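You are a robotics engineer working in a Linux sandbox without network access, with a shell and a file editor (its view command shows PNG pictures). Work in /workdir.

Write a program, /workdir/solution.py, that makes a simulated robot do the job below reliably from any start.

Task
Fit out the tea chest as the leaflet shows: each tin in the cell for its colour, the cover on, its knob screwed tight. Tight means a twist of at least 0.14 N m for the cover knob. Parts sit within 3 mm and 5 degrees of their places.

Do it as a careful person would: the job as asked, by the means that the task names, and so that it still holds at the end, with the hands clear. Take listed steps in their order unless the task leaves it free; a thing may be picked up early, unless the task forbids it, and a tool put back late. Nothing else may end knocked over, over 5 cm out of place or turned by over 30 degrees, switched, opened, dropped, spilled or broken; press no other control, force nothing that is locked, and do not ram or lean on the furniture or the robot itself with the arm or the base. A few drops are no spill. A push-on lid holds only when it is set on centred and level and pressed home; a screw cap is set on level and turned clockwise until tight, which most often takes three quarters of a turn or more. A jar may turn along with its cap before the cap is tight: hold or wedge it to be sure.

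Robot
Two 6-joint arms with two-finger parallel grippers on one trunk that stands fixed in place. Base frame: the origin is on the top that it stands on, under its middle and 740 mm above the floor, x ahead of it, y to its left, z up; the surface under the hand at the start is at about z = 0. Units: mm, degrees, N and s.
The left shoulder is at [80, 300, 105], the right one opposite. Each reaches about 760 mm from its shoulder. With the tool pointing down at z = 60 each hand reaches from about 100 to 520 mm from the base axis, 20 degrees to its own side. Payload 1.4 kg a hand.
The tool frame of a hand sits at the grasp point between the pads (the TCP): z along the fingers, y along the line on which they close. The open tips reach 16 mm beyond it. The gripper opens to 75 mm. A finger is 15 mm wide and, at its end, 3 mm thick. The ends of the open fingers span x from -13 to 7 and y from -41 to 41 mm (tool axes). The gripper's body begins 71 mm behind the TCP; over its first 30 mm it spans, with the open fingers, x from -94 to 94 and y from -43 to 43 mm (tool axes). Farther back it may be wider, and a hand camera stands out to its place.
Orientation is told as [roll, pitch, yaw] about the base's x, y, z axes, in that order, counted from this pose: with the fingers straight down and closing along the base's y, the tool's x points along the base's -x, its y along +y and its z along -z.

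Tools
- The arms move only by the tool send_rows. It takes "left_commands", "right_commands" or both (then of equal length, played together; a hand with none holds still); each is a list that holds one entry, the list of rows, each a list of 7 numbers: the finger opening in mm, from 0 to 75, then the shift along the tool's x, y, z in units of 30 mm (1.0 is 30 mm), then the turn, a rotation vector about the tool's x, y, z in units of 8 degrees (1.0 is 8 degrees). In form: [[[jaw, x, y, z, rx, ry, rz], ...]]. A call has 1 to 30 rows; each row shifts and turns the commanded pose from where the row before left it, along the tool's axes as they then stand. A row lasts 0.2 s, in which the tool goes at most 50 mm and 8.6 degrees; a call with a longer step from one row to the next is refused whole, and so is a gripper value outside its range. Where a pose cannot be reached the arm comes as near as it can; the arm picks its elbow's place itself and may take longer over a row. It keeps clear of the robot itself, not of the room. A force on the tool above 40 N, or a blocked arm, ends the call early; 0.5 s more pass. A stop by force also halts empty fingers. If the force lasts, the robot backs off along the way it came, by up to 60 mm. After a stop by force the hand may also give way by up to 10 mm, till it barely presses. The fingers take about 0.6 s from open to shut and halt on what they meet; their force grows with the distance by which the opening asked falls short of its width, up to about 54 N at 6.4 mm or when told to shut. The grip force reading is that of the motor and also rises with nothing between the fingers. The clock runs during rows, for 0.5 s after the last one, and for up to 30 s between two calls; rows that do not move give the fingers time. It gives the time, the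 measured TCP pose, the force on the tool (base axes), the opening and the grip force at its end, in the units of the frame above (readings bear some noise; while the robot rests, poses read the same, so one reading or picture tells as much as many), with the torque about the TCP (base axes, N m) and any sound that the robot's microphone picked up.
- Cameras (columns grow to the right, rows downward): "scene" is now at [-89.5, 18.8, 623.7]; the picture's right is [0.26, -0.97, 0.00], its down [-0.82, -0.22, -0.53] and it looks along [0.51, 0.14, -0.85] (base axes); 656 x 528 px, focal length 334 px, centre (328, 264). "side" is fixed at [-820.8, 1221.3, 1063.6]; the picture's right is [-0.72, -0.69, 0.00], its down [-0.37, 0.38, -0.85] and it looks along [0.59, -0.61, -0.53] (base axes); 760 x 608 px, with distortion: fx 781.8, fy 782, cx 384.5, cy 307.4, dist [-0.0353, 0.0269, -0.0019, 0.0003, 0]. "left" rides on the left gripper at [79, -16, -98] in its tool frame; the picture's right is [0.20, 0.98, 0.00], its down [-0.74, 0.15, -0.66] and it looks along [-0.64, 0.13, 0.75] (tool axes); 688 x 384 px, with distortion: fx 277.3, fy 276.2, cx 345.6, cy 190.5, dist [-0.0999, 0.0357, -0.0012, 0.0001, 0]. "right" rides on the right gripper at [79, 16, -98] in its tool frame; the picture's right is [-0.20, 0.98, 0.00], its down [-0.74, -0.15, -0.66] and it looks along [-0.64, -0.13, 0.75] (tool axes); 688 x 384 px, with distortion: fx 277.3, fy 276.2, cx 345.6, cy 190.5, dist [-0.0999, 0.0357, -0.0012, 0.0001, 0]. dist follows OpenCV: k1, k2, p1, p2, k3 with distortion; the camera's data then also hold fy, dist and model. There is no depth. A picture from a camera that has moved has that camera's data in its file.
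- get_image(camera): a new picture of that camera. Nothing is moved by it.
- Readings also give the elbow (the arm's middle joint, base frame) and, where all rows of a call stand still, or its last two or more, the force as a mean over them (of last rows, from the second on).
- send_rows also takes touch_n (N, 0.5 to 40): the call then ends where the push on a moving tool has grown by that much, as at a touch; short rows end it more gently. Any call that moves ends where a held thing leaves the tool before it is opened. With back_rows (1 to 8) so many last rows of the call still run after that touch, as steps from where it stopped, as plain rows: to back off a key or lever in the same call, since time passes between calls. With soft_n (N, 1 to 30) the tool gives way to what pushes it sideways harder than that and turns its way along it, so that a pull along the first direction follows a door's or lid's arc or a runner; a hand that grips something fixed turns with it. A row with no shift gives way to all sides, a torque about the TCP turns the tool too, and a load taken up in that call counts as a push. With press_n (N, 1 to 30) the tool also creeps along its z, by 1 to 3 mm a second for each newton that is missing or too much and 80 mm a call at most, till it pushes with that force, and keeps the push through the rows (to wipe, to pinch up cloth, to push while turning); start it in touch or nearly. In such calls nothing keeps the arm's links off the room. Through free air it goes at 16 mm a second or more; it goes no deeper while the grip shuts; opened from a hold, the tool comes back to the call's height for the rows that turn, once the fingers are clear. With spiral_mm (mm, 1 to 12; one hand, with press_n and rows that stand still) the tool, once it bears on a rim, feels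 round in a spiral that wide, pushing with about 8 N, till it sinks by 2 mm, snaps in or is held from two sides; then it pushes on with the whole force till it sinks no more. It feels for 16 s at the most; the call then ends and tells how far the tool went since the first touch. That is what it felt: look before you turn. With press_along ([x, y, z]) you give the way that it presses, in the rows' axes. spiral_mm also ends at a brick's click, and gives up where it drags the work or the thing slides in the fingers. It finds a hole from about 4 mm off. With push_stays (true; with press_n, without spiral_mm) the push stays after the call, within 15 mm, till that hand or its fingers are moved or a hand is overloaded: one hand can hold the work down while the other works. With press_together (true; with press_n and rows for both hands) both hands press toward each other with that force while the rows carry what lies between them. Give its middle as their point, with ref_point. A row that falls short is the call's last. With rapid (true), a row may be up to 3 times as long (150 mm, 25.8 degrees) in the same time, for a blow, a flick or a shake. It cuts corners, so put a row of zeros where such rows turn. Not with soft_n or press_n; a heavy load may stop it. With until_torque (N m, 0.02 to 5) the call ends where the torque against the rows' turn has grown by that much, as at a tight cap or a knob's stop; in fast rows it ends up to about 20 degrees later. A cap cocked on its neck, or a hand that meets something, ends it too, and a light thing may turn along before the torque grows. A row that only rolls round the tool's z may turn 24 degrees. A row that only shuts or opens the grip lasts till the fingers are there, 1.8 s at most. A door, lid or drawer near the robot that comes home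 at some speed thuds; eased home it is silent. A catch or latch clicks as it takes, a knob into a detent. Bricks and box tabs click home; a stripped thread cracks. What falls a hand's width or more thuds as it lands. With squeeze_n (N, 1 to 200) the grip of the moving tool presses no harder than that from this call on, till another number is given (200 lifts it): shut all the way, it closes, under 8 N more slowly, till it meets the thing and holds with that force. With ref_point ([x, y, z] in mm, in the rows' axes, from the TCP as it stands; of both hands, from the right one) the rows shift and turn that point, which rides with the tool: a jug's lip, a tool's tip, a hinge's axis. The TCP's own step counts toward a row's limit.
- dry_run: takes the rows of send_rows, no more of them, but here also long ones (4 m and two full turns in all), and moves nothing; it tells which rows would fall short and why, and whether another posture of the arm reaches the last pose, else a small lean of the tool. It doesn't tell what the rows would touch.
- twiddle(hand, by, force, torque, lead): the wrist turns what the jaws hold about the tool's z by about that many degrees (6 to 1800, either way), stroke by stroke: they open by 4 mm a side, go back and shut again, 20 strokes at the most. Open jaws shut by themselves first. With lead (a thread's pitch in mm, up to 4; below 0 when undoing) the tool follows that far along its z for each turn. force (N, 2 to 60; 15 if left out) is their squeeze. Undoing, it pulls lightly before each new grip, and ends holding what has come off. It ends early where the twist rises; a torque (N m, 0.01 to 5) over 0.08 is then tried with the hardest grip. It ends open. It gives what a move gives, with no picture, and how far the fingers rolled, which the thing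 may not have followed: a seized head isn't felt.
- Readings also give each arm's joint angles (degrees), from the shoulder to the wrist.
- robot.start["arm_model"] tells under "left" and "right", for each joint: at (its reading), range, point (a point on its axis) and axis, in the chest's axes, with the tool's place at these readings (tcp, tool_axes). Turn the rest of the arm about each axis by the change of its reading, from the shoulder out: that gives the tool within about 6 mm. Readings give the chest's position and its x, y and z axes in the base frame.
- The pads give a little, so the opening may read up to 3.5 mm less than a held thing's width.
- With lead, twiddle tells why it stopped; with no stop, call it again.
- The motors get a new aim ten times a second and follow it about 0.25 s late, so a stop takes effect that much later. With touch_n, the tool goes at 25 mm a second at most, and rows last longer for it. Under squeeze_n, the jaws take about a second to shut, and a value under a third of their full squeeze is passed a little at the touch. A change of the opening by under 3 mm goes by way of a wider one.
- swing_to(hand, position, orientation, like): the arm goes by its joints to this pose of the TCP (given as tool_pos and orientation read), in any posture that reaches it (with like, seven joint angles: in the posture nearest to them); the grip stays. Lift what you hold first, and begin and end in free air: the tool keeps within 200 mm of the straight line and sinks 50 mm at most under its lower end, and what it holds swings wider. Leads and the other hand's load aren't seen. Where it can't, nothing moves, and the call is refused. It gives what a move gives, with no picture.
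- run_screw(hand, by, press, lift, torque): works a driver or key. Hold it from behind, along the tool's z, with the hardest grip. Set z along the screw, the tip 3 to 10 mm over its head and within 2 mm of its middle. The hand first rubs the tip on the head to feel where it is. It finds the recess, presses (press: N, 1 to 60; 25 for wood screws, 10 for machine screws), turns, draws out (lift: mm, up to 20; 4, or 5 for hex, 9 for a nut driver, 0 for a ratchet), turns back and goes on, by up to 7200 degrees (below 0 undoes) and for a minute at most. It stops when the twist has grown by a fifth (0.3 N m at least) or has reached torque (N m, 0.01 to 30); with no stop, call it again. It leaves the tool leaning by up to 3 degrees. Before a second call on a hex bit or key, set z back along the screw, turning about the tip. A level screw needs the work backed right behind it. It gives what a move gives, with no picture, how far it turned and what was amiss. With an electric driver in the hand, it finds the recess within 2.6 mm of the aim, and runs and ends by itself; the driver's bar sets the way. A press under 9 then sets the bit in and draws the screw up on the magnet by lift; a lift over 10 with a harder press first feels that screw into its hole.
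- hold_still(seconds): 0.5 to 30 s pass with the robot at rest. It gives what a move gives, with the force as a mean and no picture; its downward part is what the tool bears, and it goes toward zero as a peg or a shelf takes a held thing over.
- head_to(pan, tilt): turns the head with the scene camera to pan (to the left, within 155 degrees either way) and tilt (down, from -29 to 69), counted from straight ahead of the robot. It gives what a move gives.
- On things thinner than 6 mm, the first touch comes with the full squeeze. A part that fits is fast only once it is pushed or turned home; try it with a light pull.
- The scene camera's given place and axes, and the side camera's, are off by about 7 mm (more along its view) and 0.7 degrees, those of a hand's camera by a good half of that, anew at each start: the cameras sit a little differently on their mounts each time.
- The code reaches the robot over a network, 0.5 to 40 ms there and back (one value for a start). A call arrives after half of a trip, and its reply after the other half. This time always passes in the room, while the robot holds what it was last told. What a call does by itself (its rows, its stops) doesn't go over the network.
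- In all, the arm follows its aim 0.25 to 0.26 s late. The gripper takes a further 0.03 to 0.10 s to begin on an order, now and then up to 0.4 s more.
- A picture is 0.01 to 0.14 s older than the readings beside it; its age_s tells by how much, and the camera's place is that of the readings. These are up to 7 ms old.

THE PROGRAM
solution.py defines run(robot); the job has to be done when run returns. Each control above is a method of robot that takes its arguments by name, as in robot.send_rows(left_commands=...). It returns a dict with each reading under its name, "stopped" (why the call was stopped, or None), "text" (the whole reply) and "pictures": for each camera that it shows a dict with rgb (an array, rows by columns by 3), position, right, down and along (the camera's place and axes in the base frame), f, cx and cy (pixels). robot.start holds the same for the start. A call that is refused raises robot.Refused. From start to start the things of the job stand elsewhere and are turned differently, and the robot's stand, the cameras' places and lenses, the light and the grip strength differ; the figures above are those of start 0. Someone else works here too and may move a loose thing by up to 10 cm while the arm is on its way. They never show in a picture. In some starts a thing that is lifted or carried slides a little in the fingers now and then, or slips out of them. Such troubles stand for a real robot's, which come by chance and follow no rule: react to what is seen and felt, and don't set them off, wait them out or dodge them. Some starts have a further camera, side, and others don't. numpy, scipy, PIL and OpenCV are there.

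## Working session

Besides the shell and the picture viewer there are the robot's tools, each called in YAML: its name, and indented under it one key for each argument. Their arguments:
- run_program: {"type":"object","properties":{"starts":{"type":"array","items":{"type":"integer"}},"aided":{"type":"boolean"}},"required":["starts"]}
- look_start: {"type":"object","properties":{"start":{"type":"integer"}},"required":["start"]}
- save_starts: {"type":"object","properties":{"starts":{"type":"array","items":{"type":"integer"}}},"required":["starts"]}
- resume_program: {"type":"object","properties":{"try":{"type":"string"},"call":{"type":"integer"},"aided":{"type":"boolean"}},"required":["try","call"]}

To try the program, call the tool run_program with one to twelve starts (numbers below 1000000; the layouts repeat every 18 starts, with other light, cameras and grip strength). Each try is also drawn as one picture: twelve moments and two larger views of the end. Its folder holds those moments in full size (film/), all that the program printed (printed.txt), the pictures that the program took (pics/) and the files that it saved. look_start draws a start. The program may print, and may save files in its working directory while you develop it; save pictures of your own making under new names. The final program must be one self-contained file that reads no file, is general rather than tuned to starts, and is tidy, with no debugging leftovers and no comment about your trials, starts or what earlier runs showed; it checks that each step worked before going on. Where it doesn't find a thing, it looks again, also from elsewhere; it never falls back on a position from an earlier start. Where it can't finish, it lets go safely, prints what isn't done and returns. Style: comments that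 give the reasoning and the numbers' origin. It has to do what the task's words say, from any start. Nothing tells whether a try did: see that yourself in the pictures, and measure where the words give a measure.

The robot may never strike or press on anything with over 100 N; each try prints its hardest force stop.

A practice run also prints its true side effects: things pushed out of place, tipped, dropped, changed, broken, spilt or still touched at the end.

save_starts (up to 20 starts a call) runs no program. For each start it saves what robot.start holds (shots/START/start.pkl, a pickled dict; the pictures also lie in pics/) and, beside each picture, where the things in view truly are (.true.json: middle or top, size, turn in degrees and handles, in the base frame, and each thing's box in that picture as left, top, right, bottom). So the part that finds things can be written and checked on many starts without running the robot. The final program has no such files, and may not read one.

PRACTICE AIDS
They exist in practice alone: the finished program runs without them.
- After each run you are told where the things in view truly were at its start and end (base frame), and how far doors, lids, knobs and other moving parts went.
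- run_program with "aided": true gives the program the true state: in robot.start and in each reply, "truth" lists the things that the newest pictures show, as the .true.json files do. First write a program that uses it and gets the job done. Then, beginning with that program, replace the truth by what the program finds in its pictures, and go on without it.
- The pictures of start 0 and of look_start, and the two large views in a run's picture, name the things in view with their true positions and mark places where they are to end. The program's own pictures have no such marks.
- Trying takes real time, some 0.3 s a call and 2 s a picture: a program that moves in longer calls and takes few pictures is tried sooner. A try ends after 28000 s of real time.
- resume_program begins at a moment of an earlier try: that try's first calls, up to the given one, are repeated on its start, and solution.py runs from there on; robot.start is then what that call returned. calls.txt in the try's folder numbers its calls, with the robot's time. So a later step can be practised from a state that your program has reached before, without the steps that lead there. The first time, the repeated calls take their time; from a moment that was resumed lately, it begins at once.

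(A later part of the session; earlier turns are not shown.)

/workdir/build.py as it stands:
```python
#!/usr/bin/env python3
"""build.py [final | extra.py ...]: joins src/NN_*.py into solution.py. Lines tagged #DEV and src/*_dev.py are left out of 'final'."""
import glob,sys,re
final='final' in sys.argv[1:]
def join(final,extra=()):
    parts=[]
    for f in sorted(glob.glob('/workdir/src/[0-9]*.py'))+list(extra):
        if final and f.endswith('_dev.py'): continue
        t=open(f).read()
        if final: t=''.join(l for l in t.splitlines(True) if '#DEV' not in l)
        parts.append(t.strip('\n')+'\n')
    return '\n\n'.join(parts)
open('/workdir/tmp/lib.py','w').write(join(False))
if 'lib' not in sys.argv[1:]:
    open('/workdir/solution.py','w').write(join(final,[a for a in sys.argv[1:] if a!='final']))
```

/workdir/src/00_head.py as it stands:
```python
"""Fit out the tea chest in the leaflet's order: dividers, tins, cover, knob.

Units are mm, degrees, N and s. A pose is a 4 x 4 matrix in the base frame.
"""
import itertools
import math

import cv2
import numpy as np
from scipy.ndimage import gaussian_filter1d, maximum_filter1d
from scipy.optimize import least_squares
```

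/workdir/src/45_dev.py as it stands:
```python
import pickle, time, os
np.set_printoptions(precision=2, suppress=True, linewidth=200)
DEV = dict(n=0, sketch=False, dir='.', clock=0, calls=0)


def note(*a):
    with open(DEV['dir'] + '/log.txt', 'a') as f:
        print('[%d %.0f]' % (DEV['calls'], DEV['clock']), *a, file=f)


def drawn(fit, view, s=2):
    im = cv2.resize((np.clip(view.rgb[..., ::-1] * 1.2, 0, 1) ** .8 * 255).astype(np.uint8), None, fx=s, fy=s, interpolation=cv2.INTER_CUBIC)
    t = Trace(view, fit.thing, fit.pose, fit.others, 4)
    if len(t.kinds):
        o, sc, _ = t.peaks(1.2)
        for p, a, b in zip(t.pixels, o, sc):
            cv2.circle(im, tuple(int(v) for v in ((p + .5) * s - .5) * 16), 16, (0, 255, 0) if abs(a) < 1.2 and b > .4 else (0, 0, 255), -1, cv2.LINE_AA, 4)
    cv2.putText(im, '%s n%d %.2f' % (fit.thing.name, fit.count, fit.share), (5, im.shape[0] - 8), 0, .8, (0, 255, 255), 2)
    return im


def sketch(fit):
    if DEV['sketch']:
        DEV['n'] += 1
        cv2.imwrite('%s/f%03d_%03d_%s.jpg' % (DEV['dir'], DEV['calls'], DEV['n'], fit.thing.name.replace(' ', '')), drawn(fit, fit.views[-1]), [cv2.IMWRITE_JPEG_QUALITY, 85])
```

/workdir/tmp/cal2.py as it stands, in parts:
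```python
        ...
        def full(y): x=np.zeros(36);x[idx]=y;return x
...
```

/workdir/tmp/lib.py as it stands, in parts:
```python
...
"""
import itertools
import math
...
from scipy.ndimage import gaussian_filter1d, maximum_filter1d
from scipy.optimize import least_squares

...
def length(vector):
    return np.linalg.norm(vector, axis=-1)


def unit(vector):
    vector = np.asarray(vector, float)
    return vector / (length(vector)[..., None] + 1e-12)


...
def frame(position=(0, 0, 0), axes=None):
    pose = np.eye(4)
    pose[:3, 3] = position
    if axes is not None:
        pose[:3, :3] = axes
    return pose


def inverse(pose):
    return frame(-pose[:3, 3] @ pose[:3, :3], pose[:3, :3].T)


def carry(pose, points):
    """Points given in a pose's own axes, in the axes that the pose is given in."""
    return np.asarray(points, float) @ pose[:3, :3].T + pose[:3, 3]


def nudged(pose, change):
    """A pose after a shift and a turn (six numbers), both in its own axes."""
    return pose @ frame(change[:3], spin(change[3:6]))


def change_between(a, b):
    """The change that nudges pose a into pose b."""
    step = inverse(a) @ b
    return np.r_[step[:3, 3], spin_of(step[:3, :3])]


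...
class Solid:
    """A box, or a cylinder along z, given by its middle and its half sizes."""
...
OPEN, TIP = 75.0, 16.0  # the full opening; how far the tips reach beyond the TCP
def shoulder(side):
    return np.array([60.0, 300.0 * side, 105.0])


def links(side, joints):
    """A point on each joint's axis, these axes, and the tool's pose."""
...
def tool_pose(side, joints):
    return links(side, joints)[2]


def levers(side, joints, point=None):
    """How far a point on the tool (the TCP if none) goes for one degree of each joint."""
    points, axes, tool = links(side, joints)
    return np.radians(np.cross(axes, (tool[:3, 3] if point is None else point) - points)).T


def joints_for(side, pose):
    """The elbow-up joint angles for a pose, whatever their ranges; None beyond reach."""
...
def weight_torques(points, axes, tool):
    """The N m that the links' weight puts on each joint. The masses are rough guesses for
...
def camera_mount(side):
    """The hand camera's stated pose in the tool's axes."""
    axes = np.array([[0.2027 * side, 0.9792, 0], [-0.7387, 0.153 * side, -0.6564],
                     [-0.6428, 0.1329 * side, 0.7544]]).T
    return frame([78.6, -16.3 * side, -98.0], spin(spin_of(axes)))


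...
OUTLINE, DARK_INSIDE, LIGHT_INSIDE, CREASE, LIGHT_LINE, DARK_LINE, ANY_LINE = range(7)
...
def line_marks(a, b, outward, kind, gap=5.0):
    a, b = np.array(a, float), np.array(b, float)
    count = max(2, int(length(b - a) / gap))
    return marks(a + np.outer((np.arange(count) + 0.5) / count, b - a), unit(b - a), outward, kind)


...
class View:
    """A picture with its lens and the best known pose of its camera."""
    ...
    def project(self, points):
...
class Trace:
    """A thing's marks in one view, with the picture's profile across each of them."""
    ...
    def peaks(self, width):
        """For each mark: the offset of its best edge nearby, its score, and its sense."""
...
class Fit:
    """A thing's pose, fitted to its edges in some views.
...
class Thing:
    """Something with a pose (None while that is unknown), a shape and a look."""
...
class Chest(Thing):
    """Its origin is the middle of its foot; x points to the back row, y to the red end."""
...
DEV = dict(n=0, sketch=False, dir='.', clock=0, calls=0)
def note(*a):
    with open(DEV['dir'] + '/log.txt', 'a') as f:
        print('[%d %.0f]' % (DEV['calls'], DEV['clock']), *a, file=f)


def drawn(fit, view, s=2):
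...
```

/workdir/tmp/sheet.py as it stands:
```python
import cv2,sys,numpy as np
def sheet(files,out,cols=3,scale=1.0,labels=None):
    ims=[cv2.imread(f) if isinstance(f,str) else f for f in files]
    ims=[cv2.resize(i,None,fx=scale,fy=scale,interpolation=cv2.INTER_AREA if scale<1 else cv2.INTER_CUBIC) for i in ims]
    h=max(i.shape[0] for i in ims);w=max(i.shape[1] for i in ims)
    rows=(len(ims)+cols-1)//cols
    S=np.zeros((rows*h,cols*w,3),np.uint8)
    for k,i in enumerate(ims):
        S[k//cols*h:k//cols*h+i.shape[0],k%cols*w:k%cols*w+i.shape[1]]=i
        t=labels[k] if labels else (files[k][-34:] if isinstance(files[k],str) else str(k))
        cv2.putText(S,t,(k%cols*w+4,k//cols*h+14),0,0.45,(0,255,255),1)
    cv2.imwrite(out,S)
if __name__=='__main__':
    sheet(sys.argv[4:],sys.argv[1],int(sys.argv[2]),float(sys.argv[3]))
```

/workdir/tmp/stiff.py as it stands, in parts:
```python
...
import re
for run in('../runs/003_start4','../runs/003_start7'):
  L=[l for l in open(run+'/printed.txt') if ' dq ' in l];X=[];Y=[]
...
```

```bash
cd /workdir; cat >> src/10_geometry.py <<'E'


class Hull:
    """The convex solid around some corners."""

    def __init__(self, corners):
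        self.corners = np.array(corners, float)
        self.faces = ConvexHull(self.corners).equations

    def distance(self, points):
        return (points @ self.faces[:, :3].T + self.faces[:, 3]).max(-1)

    def hides(self, eye, points, grow):
        rate = (points - eye) @ self.faces[:, :3].T + 1e-9
        crossing = (grow - self.faces[:, :3] @ eye - self.faces[:, 3]) / rate
        return (np.where(rate < 0, crossing, 0).max(-1, initial=0)
                < np.where(rate > 0, crossing, 1).min(-1, initial=1))
E
sed -i 's/^from scipy.optimize import least_squares/&\nfrom scipy.spatial import ConvexHull/; s/^import itertools/import functools\n&/' src/00_head.py
cat > src/42_hand.py <<'E'
@functools.cache
def hand_shape(side, opening):
    """The hand's solids, and points on its skin, in the tool's axes."""
    # A finger is a wedge. At each of these z it spans x from..to and is so thick.
    sections = ((TIP, -8, 6, 3), (-14, -29, 7.5, 7), (-55, -56, 8, 23), (-71, -75, 8, 23))
    solids, skin = [], []
    for finger in (1, -1):
        rings = np.array([[(x, finger * (opening / 2 + y), z)
                           for x, y in ((far, 0), (near, 0), (near, thick), (far, thick / 2),
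                                        (far / 2, thick))] for z, far, near, thick in sections])
        for ring, following, count in zip(rings, rings[1:], (5, 4, 1)):
            solids.append(Hull(np.vstack([ring, following])))
            skin += list(np.linspace(ring, following, count, endpoint=False))
    body = [Solid((-43, 0, -86), (52, max(45, opening / 2 + 23), 15)),
            Solid((-44, 0, -135), (33, 33, 35), is_round=True),  # the grip's motor
            Solid((87, -14 * side, -108), (27, 30, 24)),         # the camera
            Solid((30, -10 * side, -140), (50, 20, 14))]         # its bracket
    return solids + body, np.vstack(skin + [solid.skin(26) for solid in body])


class Hand(Thing):
    """The gripper; its pose is the tool's."""

    # The fingers' outline as the hand's own camera sees it, y counted outward from the pad:
    # two corners along the pad's far edge, then three along the finger's back.
    OUTLINES = {1: ((-7.6, 0, 15.7), (-40.9, 0, -30), (7.2, 1.55, 14.1), (7.8, 6.0, -13.8), (8.7, 18.4, -46.2)),
                -1: ((-9.6, 0, 14.8), (-34.0, 0, -30), (7.85, 2.05, 13.1), (7.9, 6.9, -14.2), (8.0, 19.9, -45.6))}
    colour = (None, (0, 1), (0.001, 0.4))

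    def __init__(self, side, opening, pose):
        solids, self.points = hand_shape(side, round(opening))
        super().__init__("hand", pose, solids)
        self.side, self.opening = side, opening

    opaque = ()

    def hides(self, eye, points, grow):
        back = inverse(self.pose)
        eye, points = carry(back, eye), carry(back, points)
        return np.any([solid.hides(eye, points, grow) for solid in self.solids
                       if solid.distance(eye) > 10], 0)  # a camera doesn't see its own housing

    def marks(self, eye):
        rows = []
        for finger, corners in self.OUTLINES.items():
            out = finger * self.side
            corners = (np.array(corners) + self.opening / 2 * Y) * [1, out, 1]
            for first, way in ((0, -out), (2, out), (3, out)):
                a, b = corners[first:first + 2]
                rows.append(line_marks(a + 0.06 * (b - a), b - 0.06 * (b - a), way * Y, DARK_INSIDE, 3.0))
        return np.vstack(rows)


def rod(name, a, b, radius):
    """A cylinder from one point to another."""
    way = unit(b - a)
    across = unit(np.cross(way, [0.1, 1, 0.01]))
    pose = frame((a + b) / 2, np.array([across, np.cross(way, across), way]).T)
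    return Thing(name, pose, [Solid((0, 0, 0), (radius, radius, length(b - a) / 2), is_round=True)])
E
cat > src/50_arm.py <<'E'
# ---------------------------------------------------------------- one arm


class Setback(Exception):
    """A step didn't go as planned. The job looks again and tries anew."""


class Calibration:
    """Where the tool and its camera truly are for given joint readings.

    The unknowns, in order: the joints' zeros, the pose of the arm's foot, the pose of the
    camera on the hand, and how far four of the joints sag (degrees per N m). Their sigmas
    follow the robot's description; the usual sag and the gears' play are measured ones.
    """

    USUAL = np.r_[np.zeros(18), 0.05, 0.1, 0.55, 0.8]
    SIGMA = np.r_[[2.2] * 6, 12, 12, 5, 0.8, 0.8, 1.2, 2.5, 2.5, 3.5, [0.3] * 3, 0.04, 0.12, 0.2, 0.3]
    PLAY = np.array([0.15, 0.05, 0.03, 0.05, 0.07, 0.08])

    def __init__(self, side):
        self.side = side
        self.values = self.USUAL.copy()
        self.sightings = []  # (posture, the chest's pose, that pose as the camera saw it, weight)
        self.fingers = None  # (the hand's pose as its camera saw it, weight)

    def mount(self):
        return nudged(camera_mount(self.side), self.values[12:18])

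    def tool(self, joints, lean=0.0):
        """lean tells, from -1 to 1, which way each joint last turned."""
        sag = np.r_[0, self.values[18:], 0] * weight_torques(*links(self.side, joints))
        foot = frame(shoulder(self.side))
        return (nudged(foot, self.values[6:12]) @ inverse(foot)
                @ tool_pose(self.side, joints + self.values[:6] + sag - self.PLAY * lean))

    def joints(self, pose, rounds=3):
        """The readings at which the tool truly has this pose; None beyond reach."""
        foot = frame(shoulder(self.side))
        true = joints_for(self.side, foot @ inverse(nudged(foot, self.values[6:12])) @ pose)
        if true is None:
            return None
        joints = true - self.values[:6]
        for _ in range(rounds):
            sag = np.r_[0, self.values[18:], 0] * weight_torques(*links(self.side, joints))
            joints = true - self.values[:6] - sag
        return joints

    @staticmethod
    def weight(spread, floor):
        return np.linalg.cholesky(np.linalg.inv(spread + np.diag(np.square(floor)))).T

    def misses(self):
        mount = self.mount()
        return np.array([weight @ change_between(chest, self.tool(*posture) @ mount @ seen)
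                         for posture, chest, seen, weight in self.sightings])

    def solve(self):
        def residuals(values):
            self.values = values
            seen, weight = self.fingers
            return np.r_[self.misses().ravel(), weight @ change_between(np.eye(4), self.mount() @ seen),
                         (values - self.USUAL) / self.SIGMA]

        self.values = least_squares(residuals, self.values, x_scale=self.SIGMA, loss="soft_l1",
                                    f_scale=2.5, max_nfev=6).x


class Arm:
    """Moves one arm and knows its state. Poses are true ones, unless called an aim."""

    def __init__(self, robot, name):
        self.robot, self.name = robot, name
        self.side = 1 if name == "left" else -1
        self.calibration = Calibration(self.side)
        self.joints, self.lean = None, np.zeros(6)
        self.read(robot.start)
        self.aim = self.joints  # what the motors were last told; rows count from there
        self.jaw = self.opening
        self.load, self.grip = None, None  # what is held, and its pose in the tool's axes

    def read(self, reply):
        joints = np.delete(reply[self.name + "_joint angles"], 2)  # the third joint is a dummy
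        # The angles come rounded to 0.1 degree; the tool's place, good to 0.1 mm, refines them.
        lever = levers(self.side, joints)
        miss = reply[self.name + "_tool_pos"] - tool_pose(self.side, joints)[:3, 3]
        joints = joints + lever.T @ np.linalg.solve(lever @ lever.T + (0.12 / 0.03) ** 2 * np.eye(3), miss)
        if self.joints is not None:
            moved = np.where(np.abs(joints - self.joints) > 0.11, joints - self.joints, 0)
            self.lean = np.clip(self.lean + moved / Calibration.PLAY, -1, 1)
        self.joints = joints
        self.opening = reply[self.name + "_gripper_width"]
        self.force = np.array(reply.get(self.name + "_mean force", reply[self.name + "_ft_force"]))
        self.moment = np.array(reply[self.name + "_moment"])
        self.reply = reply  #DEV
        DEV['clock'] = reply['clock']  #DEV

    @property
    def tool(self):
        return self.calibration.tool(self.joints, self.lean)

    def view(self):
        picture = self.robot.get_image(camera=self.name)["pictures"][self.name]
        view = View(picture, self.tool @ self.calibration.mount())
        view.screens = [Hand(self.side, self.opening, self.tool)]
        keep(self, view, picture)  #DEV
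        return view

    def play(self, aims, **options):
        """Sends joint aims as rows, one a row. Returns why the robot stopped them, or None."""
        for first in range(0, len(aims), 30):
            part = aims[first:first + 30]
            poses = [tool_pose(self.side, aim) for aim in (self.aim, *part)]
            rows = [[float(self.jaw), *(change_between(a, b) / [30, 30, 30, 8, 8, 8]).tolist()]
                    for a, b in zip(poses, poses[1:])]
            reply = self.robot.send_rows(**{self.name + "_commands": [rows]}, **options)
            self.read(reply)
            self.aim = part[-1]
            heard(self, reply)  #DEV
            if reply["stopped"] or any("short" in key for key in reply):
                self.aim = self.joints  # after a stop, rows count from where the arm stands
                return reply["stopped"] or "fell short"
        return None

    def rows_through(self, postures, speed):
        """Aims along straight lines in joint space, at a speed in mm/s, easing in and out."""
        corners = np.array([self.aim, *postures])
        fine = np.vstack([np.linspace(a, b, 8, endpoint=False) for a, b in zip(corners, corners[1:])]
                         + [corners[-1]])
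        poses = [tool_pose(self.side, joints) for joints in fine]
        steps = np.array([change_between(a, b) for a, b in zip(poses, poses[1:])])
        # A row lasts 0.2 s and may turn by 8.6 degrees.
        rows = np.maximum(length(steps[:, :3]) / (0.2 * speed), length(steps[:, 3:]) / min(7.5, speed / 12))
        clock = np.r_[0, np.cumsum(rows + 1e-9)]
        count = math.ceil(clock[-1] + min(1.0, clock[-1] / 2))
        pace = np.ones(count)
        pace[[0, -1]] = 0.5
        times = np.cumsum(pace) / pace.sum() * clock[-1]
        return list(np.array([np.interp(times, clock, column) for column in fine.T]).T)

    def body(self, joints=None):
        """The arm as things, to hide or to stand in the way of others."""
        points, _, _ = links(self.side, (self.joints if joints is None else joints) + self.calibration.values[:6])
        spans = [(points[0] * [1, 1, 0], points[0] + 40 * Z, 52)]
        for a, b, radius in ((1, 2, 50), (2, 3, 50), (3, 4, 48)):
            over = 35 * unit(points[b] - points[a])
            spans.append((points[a] - over, points[b] + over, radius))
        return [rod("arm", *span) for span in spans] + [Hand(self.side, self.opening, self.tool)]

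    def clearance(self, joints, obstacles, opening=None, cargo=None):
        """The least distance from the arm, its hand and cargo (points in the tool's axes)
        to the obstacles, over one posture or several."""
        skin = hand_shape(self.side, round(self.opening if opening is None else opening))[1]
        if cargo is not None:
            skin = np.vstack([skin, cargo])
        points, radii = [], []
        for posture in np.atleast_2d(joints):
            axles = links(self.side, posture + self.calibration.values[:6])[0]
            bones = np.vstack([np.linspace(axles[1], axles[2], 7)[3:], np.linspace(axles[2], axles[3], 7), axles[4]])
            points += [carry(self.calibration.tool(posture), skin), bones]
            radii += [np.zeros(len(skin)), np.full(len(bones), 48.0)]
        points, radii = np.vstack(points), np.hstack(radii)
        return min((thing.distance(points) - radii).min() for thing in obstacles)
E
cat >> src/45_dev.py <<'E'


PLAIN = ('stopped', 'text', 'clock', 'truth', 'pictures', 'chest position', 'chest axes', 'head pan, tilt')


def heard(arm, reply):
    DEV['calls'] += 1
    DEV['truth'] = reply.get('truth')
    odd = {k: v for k, v in reply.items() if k not in PLAIN and not k.startswith(('left_', 'right_')) and 'allow a turn' not in k}
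    if odd or reply['stopped']:
        note('REPLY', arm.name, reply['stopped'], odd)
    with open('moves.txt', 'a') as f:
        print(DEV['calls'], arm.name[0], 'at', arm.tool[:3, 3].round(1), 'lag', arm.aim - arm.joints, 'F', arm.force.round(1), 'M', arm.moment, 'w', arm.opening, file=f)


def keep(arm, view, picture):
    DEV['calls'] += 1
    pickle.dump(dict(picture={k: v for k, v in picture.items() if k != 'rgb'}, pose=view.pose, **(dict(tool=arm.tool, side=arm.side, opening=arm.opening, joints=arm.joints, lean=arm.lean, values=arm.calibration.values) if arm else {})), open('v%03d.pkl' % DEV['calls'], 'wb'))
E
cat > tmp/t1.py <<'E'
from lib import *
from sheet import sheet
ims=[]
for run in('../runs/003_start4','../runs/003_start7'):
  D=pickle.load(open(run+'/cal.pk','rb'));E=[];t0=time.time()
  for d in D:
    v=View(d['p']);sd=1 if d['h']=='left' else -1;v.screens=[Hand(sd,75,v.pose@inverse(camera_mount(sd)))]
    f=Fit(Chest('chest'),[v],frame([345,10,8]),[14,14,8,2.5,2.5,3])
    f=Fit(Chest('chest'),[v],f.pose,[3,3,3,1,1,1])
    true=frame(d['cam'][1]+2*Z,d['cam'][0]);e=change_between(frame([338,15,8]),true@inverse(v.pose)@f.pose)
    if abs(e).max()>1.5: print(d['f'],e,f.count,f.share);ims.append(drawn(f,v))
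    else: E.append(np.r_[e,f.share,np.sqrt(np.diag(f.spread))])
  print(np.mean(E,0),'\n',np.std(E,0),np.min(E,0)[6],(time.time()-t0)/len(D));ims.append(drawn(f,v))
sheet(ims[-2:],'a.png',2,.7)
E
./build.py lib; cd tmp; python3 t1.py
```

```text
[-0.05 -0.04  0.39 -0.1   0.18  0.01  0.98  0.06  0.06  0.11  0.09  0.16  0.04] 
 [0.1  0.15 0.35 0.14 0.31 0.05 0.02 0.02 0.01 0.02 0.02 0.03 0.01] 0.8603603603603603 0.24233844757080078
runs/003_start7/p01_left.pkl [-0.6   0.09  1.11 -0.32  1.99 -0.09] 242 0.9490196078431372
runs/003_start7/p24_left.pkl [-0.7   1.16  2.08  0.34  0.69 -0.01] 229 0.9233870967741935
[-0.05 -0.01  0.36 -0.07  0.09  0.02  0.97  0.06  0.06  0.11  0.09  0.16  0.04] 
 [0.11 0.16 0.35 0.17 0.32 0.06 0.02 0.02 0.01 0.02 0.02 0.02 0.01] 0.916 0.21583651579343355
```

```bash
cd /workdir/tmp; cat > t2.py <<'E'
from lib import *
from sheet import sheet
for run in('../runs/003_start4','../runs/003_start7'):
  D=pickle.load(open(run+'/cal.pk','rb'));A=[];B=[];W=[]
  for d in D:
    v=View(d['p'],frame(d['cam'][1]+2*Z,d['cam'][0]));sd=1 if d['h']=='left' else -1;v.screens=[Hand(sd,75,v.pose@inverse(camera_mount(sd)))]
    C=frame([338,15,8]);t=Trace(v,Chest('c'),C,(),4);o,sc,ri=t.peaks(1.2);P=t.points
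    wall=(t.kinds==OUTLINE)&(abs(P[:,0])<63)&(abs(P[:,1])<119);pl=(t.kinds==OUTLINE)&~wall;top=wall&(P[:,2]>49.9);dot=t.kinds!=OUTLINE
    sx=np.sign(P[:,:1])*X;sy=np.sign(P[:,1:2])*Y
    ways=[sx*(top&(abs(P[:,0])>61.9))[:,None],sy*(top&(abs(P[:,1])>117.9))[:,None],Z*top[:,None],(sx+sy)*(wall&~top)[:,None],sx*(pl&(abs(P[:,0])>71.9))[:,None],sy*(pl&(abs(P[:,1])>127.9))[:,None],Z*(pl&(P[:,2]>9.9))[:,None],Z*(pl&(P[:,2]<.1))[:,None],unit(P-Chest.dots[length(P[:,None]-Chest.dots).argmin(1)])*dot[:,None]]
    A.append(np.array([((v.project(carry(C,P+.01*w))-t.pixels)*t.normals).sum(1)*100 for w in ways]+[ri]).T);B.append(o);W.append(sc)
  A=np.vstack(A);B=np.hstack(B);W=np.hstack(W)
  r=least_squares(lambda x:(A@x-B)*W,np.zeros(10),loss='cauchy',f_scale=.3);print(r.x,np.median(abs(r.fun)))
  print([round(np.median(abs(r.fun[A[:,k]!=0])),2) for k in range(9)])
E
python3 t2.py
```

```text
[ 0.94  0.98 -0.91  0.84  0.12  0.06 -1.32  1.21  0.12 -0.18] 0.11690204192958088
[np.float64(0.14), np.float64(0.19), np.float64(0.15), np.float64(0.15), np.float64(0.13), np.float64(0.19), np.float64(0.16), np.float64(0.09), np.float64(0.1)]
[ 0.99  0.85 -0.95  0.85  0.15  0.   -1.35  1.17  0.08 -0.2 ] 0.11544906733234742
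[np.float64(0.11), np.float64(0.33), np.float64(0.15), np.float64(0.22), np.float64(0.12), np.float64(0.19), np.float64(0.15), np.float64(0.09), np.float64(0.1)]
```

```bash
cd /workdir && ls -la . src tmp runs && cat build.py && cat src/00_head.py src/10_geometry.py src/20_kinematics.py
```

```text
.:
total 48
drwxr-xr-x  8 agent agent 4096 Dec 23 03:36 .
drwxr-xr-x 22 root  root  4096 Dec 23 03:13 ..
-rwxr-xr-x  1 agent agent  720 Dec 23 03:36 build.py
drwxr-xr-x  2 agent agent 4096 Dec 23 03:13 pics
drwxr-xr-x  7 agent agent 4096 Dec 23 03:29 runs
drwxr-xr-x 20 agent agent 4096 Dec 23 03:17 shots
-rw-r--r--  1 agent agent 6397 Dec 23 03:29 solution.py
drwxr-xr-x  2 agent agent 4096 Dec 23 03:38 src
drwxr-xr-x  3 agent agent 4096 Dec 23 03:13 start0
drwxr-xr-x  2 agent agent 4096 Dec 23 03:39 tmp

runs:
total 28
drwxr-xr-x 7 agent agent 4096 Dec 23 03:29 .
drwxr-xr-x 8 agent agent 4096 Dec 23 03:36 ..
drwxr-xr-x 4 agent agent 4096 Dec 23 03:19 002_start4
drwxr-xr-x 4 agent agent 4096 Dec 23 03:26 003_start4
drwxr-xr-x 4 agent agent 4096 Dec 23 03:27 003_start7
drwxr-xr-x 4 agent agent 4096 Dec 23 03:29 004_start4
drwxr-xr-x 4 agent agent 4096 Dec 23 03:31 005_start4

src:
total 64
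drwxr-xr-x 2 agent agent  4096 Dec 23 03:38 .
drwxr-xr-x 8 agent agent  4096 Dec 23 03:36 ..
-rw-r--r-- 1 agent agent   376 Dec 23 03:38 00_head.py
-rw-r--r-- 1 agent agent  4675 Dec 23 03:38 10_geometry.py
-rw-r--r-- 1 agent agent  4068 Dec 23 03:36 20_kinematics.py
-rw-r--r-- 1 agent agent 13603 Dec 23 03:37 30_vision.py
-rw-r--r-- 1 agent agent  3664 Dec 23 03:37 40_things.py
-rw-r--r-- 1 agent agent  3042 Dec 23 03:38 42_hand.py
-rw-r--r-- 1 agent agent  2089 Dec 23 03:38 45_dev.py
-rw-r--r-- 1 agent agent  8201 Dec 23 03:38 50_arm.py

tmp:
total 7708
drwxr-xr-x 2 agent agent    4096 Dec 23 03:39 .
drwxr-xr-x 8 agent agent    4096 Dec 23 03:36 ..
-rw-r--r-- 1 agent agent 1376310 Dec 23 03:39 a.png
-rw-r--r-- 1 agent agent 3310742 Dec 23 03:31 b.png
-rw-r--r-- 1 agent agent    3128 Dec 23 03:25 ba.py
-rw-r--r-- 1 agent agent    4365 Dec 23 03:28 base0.py
-rw-r--r-- 1 agent agent 3075391 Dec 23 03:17 c.png
-rw-r--r-- 1 agent agent    3668 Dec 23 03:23 cal0.py
-rw-r--r-- 1 agent agent    2478 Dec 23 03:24 cal1.py
-rw-r--r-- 1 agent agent    2385 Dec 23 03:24 cal2.py
-rw-r--r-- 1 agent agent    1145 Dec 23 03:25 cal3.py
-rw-r--r-- 1 agent agent    1762 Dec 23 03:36 col.py
-rw-r--r-- 1 agent agent    1551 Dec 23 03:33 fing.py
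-rw-r--r-- 1 agent agent    2614 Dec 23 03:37 fing2.py
-rw-r--r-- 1 agent agent    2806 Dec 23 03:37 fing3.py
-rw-r--r-- 1 agent agent    1616 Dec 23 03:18 k0.py
-rw-r--r-- 1 agent agent     809 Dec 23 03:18 kin.py
-rw-r--r-- 1 agent agent   39732 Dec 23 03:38 lib.py
-rw-r--r-- 1 agent agent     918 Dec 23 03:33 ov0.py
-rw-r--r-- 1 agent agent     796 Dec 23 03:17 sheet.py
-rw-r--r-- 1 agent agent    1093 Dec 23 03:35 stiff.py
-rw-r--r-- 1 agent agent     788 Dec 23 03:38 t1.py
-rw-r--r-- 1 agent agent    1263 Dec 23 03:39 t2.py
#!/usr/bin/env python3
"""build.py [final | extra.py ...]: joins src/NN_*.py into solution.py. Lines tagged #DEV and src/*_dev.py are left out of 'final'."""
import glob,sys,re
final='final' in sys.argv[1:]
def join(final,extra=()):
    parts=[]
    for f in sorted(glob.glob('/workdir/src/[0-9]*.py'))+list(extra):
        if final and f.endswith('_dev.py'): continue
        t=open(f).read()
        if final: t=''.join(l for l in t.splitlines(True) if '#DEV' not in l)
        parts.append(t.strip('\n')+'\n')
    return '\n\n'.join(parts)
open('/workdir/tmp/lib.py','w').write(join(False))
if 'lib' not in sys.argv[1:]:
    open('/workdir/solution.py','w').write(join(final,[a for a in sys.argv[1:] if a!='final']))
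"""Fit out the tea chest in the leaflet's order: dividers, tins, cover, knob.

Units are mm, degrees, N and s. A pose is a 4 x 4 matrix in the base frame.
"""
import functools
import itertools
import math

import cv2
import numpy as np
from scipy.ndimage import gaussian_filter1d, maximum_filter1d
from scipy.optimize import least_squares
from scipy.spatial import ConvexHull
# ---------------------------------------------------------------- geometry

X, Y, Z = np.eye(3)


def spin(vector):
    """The rotation matrix of a rotation vector given in degrees."""
    return cv2.Rodrigues(np.radians(np.asarray(vector, float)))[0]


def spin_of(matrix):
    """The rotation vector of a matrix, in degrees."""
    sine = np.array([matrix[2, 1] - matrix[1, 2], matrix[0, 2] - matrix[2, 0],
                     matrix[1, 0] - matrix[0, 1]]) / 2
    if length(sine) < 1e-3 and np.trace(matrix) > 0:  # OpenCV rounds tiny turns to zero
        return np.degrees(sine)
    return np.degrees(cv2.Rodrigues(np.ascontiguousarray(matrix))[0].ravel())


def length(vector):
    return np.linalg.norm(vector, axis=-1)


def unit(vector):
    vector = np.asarray(vector, float)
    return vector / (length(vector)[..., None] + 1e-12)


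def heading(vector):
    return math.degrees(math.atan2(vector[1], vector[0]))


def angle_between(a, b):
    return math.degrees(math.acos(np.clip(unit(a) @ unit(b), -1, 1)))


def frame(position=(0, 0, 0), axes=None):
    pose = np.eye(4)
    pose[:3, 3] = position
    if axes is not None:
        pose[:3, :3] = axes
    return pose


def inverse(pose):
    return frame(-pose[:3, 3] @ pose[:3, :3], pose[:3, :3].T)


def carry(pose, points):
    """Points given in a pose's own axes, in the axes that the pose is given in."""
    return np.asarray(points, float) @ pose[:3, :3].T + pose[:3, 3]


def nudged(pose, change):
    """A pose after a shift and a turn (six numbers), both in its own axes."""
    return pose @ frame(change[:3], spin(change[3:6]))


def change_between(a, b):
    """The change that nudges pose a into pose b."""
    step = inverse(a) @ b
    return np.r_[step[:3, 3], spin_of(step[:3, :3])]


def raised(pose, height):
    return frame(height * Z) @ pose


def circle(count, first=0.0, last=360.0):
    """Unit vectors in the x-y plane, spread evenly over an arc."""
    angles = np.radians(first + (last - first) * (np.arange(count) + 0.5) / count)
    return np.c_[np.cos(angles), np.sin(angles), np.zeros(count)]


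class Solid:
    """A box, or a cylinder along z, given by its middle and its half sizes."""

    def __init__(self, middle, half, is_round=False):
        self.middle = np.array(middle, float)
        self.half = np.array(half, float)
        self.is_round = is_round

    def distance(self, points):
        """How far points are from the surface; negative inside."""
        local = np.abs(points - self.middle)
        if self.is_round:
            over = np.stack([np.hypot(local[..., 0], local[..., 1]) - self.half[0],
                             local[..., 2] - self.half[2]], -1)
        else:
            over = local - self.half
        return length(np.maximum(over, 0)) + np.minimum(over.max(-1), 0)

    def hides(self, eye, points, grow):
        """Whether the solid, grown on all sides, cuts the lines from an eye to points."""
        start, way, half = eye - self.middle, points - eye + 1e-9, self.half + grow
        ends = np.array([(-half - start) / way, (half - start) / way])
        enter, leave = ends.min(0).max(-1), ends.max(0).min(-1)
        if self.is_round:
            square = (way[..., :2] ** 2).sum(-1)
            nearest = -(way[..., :2] @ start[:2]) / square
            spread = nearest ** 2 - (start[:2] @ start[:2] - half[0] ** 2) / square
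            spread = np.sqrt(np.maximum(spread, 0))
            enter, leave = np.maximum(enter, nearest - spread), np.minimum(leave, nearest + spread)
        return np.maximum(enter, 0) < np.minimum(leave, 1)

    def skin(self, gap=20.0):
        """Points on the surface, at most about a gap apart."""
        steps = [np.linspace(-1, 1, int(2 * half / gap) + 2) for half in self.half]
        if self.is_round:
            points = np.vstack([circle(12) + z * Z for z in steps[2]] + [Z, -Z])
        else:
            points = np.array(list(itertools.product(*steps)))
            points = points[np.abs(points).max(1) == 1]
        return self.middle + points * self.half


class Hull:
    """The convex solid around some corners."""

    def __init__(self, corners):
        self.corners = np.array(corners, float)
        self.faces = ConvexHull(self.corners).equations

    def distance(self, points):
        return (points @ self.faces[:, :3].T + self.faces[:, 3]).max(-1)

    def hides(self, eye, points, grow):
        rate = (points - eye) @ self.faces[:, :3].T + 1e-9
        crossing = (grow - self.faces[:, :3] @ eye - self.faces[:, 3]) / rate
        return (np.where(rate < 0, crossing, 0).max(-1, initial=0)
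                < np.where(rate > 0, crossing, 1).min(-1, initial=1))
# ---------------------------------------------------------------- the arm's build
# Link lengths and joint ranges are those of robot.start["arm_model"]. The right arm and
# hand mirror the left ones; side is 1 for left and -1 for right.

LOWEST = np.array([-148.0, -88, 2, -88, 2, -118])
HIGHEST = np.array([173.0, 118, 175, 88, 178, 118])
UPPER_ARM, FOREARM, WRIST = 264.0, np.array([245.0, 0, 60]), 74.0
WRIST_TO_TCP = np.array([44.0, 0, 166.3])  # in the tool's axes
TOOL_AHEAD = np.array([[0, 0, 1.0], [0, 1, 0], [-1, 0, 0]])
TOOL_DOWN = np.diag([-1.0, 1, -1])
OPEN, TIP = 75.0, 16.0  # the full opening; how far the tips reach beyond the TCP


def shoulder(side):
    return np.array([60.0, 300.0 * side, 105.0])


def links(side, joints):
    """A point on each joint's axis, these axes, and the tool's pose."""
    hinges = (-side * Z, Y, Y, Y, side * Z, -side * X)
    reaches = (20 * X, UPPER_ARM * Z, FOREARM, WRIST * X, 0 * X, 0 * X)
    point, axes, points, directions = shoulder(side), np.eye(3), [], []
    for hinge, reach, angle in zip(hinges, reaches, joints - np.array([0, 0, 90, 0, 90, 0])):
        points.append(point)
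        directions.append(axes @ hinge)
        axes = axes @ spin(hinge * angle)
        point = point + axes @ reach
    axes = axes @ TOOL_AHEAD
    return np.array(points), np.array(directions), frame(point + axes @ WRIST_TO_TCP, axes)


def tool_pose(side, joints):
    return links(side, joints)[2]


def levers(side, joints, point=None):
    """How far a point on the tool (the TCP if none) goes for one degree of each joint."""
    points, axes, tool = links(side, joints)
    return np.radians(np.cross(axes, (tool[:3, 3] if point is None else point) - points)).T


def joints_for(side, pose):
    """The elbow-up joint angles for a pose, whatever their ranges; None beyond reach."""
    wrist = carry(pose, -WRIST_TO_TCP) - shoulder(side)
    swing = heading(wrist)
    rest = spin(-swing * Z) @ pose[:3, :3] @ TOOL_AHEAD.T  # pitch, then yaw, then roll
    pitch = (math.atan2(-rest[2, 0], rest[0, 0]) + math.pi / 2) % math.tau - math.pi / 2
    yaw = math.degrees(math.asin(np.clip(rest[1, 0], -1, 1)))
    roll = math.degrees(math.atan2(-rest[1, 2], rest[1, 1]))
    out = math.hypot(*wrist[:2]) - 20 - WRIST * math.cos(pitch)
    up = wrist[2] + WRIST * math.sin(pitch)
    fore = math.hypot(*FOREARM)
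    cosine = (out ** 2 + up ** 2 - UPPER_ARM ** 2 - fore ** 2) / (2 * UPPER_ARM * fore)
    if abs(cosine) > 1:
        return None
    bend = math.acos(cosine)
    lift = math.degrees(math.atan2(out, up)
                        - math.atan2(fore * math.sin(bend), UPPER_ARM + fore * cosine))
    elbow = math.degrees(bend + math.atan2(FOREARM[2], FOREARM[0]))
    return np.array([-side * swing, lift, elbow, math.degrees(pitch) - lift - elbow + 90,
                     90 + side * yaw, -side * roll])


def leeway(joints):
    """How many degrees are left to the nearest end of a joint's range."""
    if joints is None:
        return -99.0
    # The elbow is straight at 14 degrees; near that, the arm can't follow a line.
    return min((joints - LOWEST).min(), (HIGHEST - joints).min(), joints[2] - 25)


def weight_torques(points, axes, tool):
    """The N m that the links' weight puts on each joint. The masses are rough guesses for
    an arm of this size: they only shape the sag, whose size is fitted."""
    middles = np.array([points[1], points[1:3].mean(0), points[2:4].mean(0), points[4],
                        points[4] + 20 * tool[:3, 2], points[4] + tool[:3, :3] @ [15, 0, 70]])
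    masses = np.triu(np.tile([0.1, 1.4, 1.0, 0.45, 0.35, 0.7], (6, 1)))
    moments = masses @ middles - masses.sum(1)[:, None] * points
    return 9.81e-3 * (moments[:, 0] * axes[:, 1] - moments[:, 1] * axes[:, 0])


def camera_mount(side):
    """The hand camera's stated pose in the tool's axes."""
    axes = np.array([[0.2027 * side, 0.9792, 0], [-0.7387, 0.153 * side, -0.6564],
                     [-0.6428, 0.1329 * side, 0.7544]]).T
    return frame([78.6, -16.3 * side, -98.0], spin(spin_of(axes)))
```

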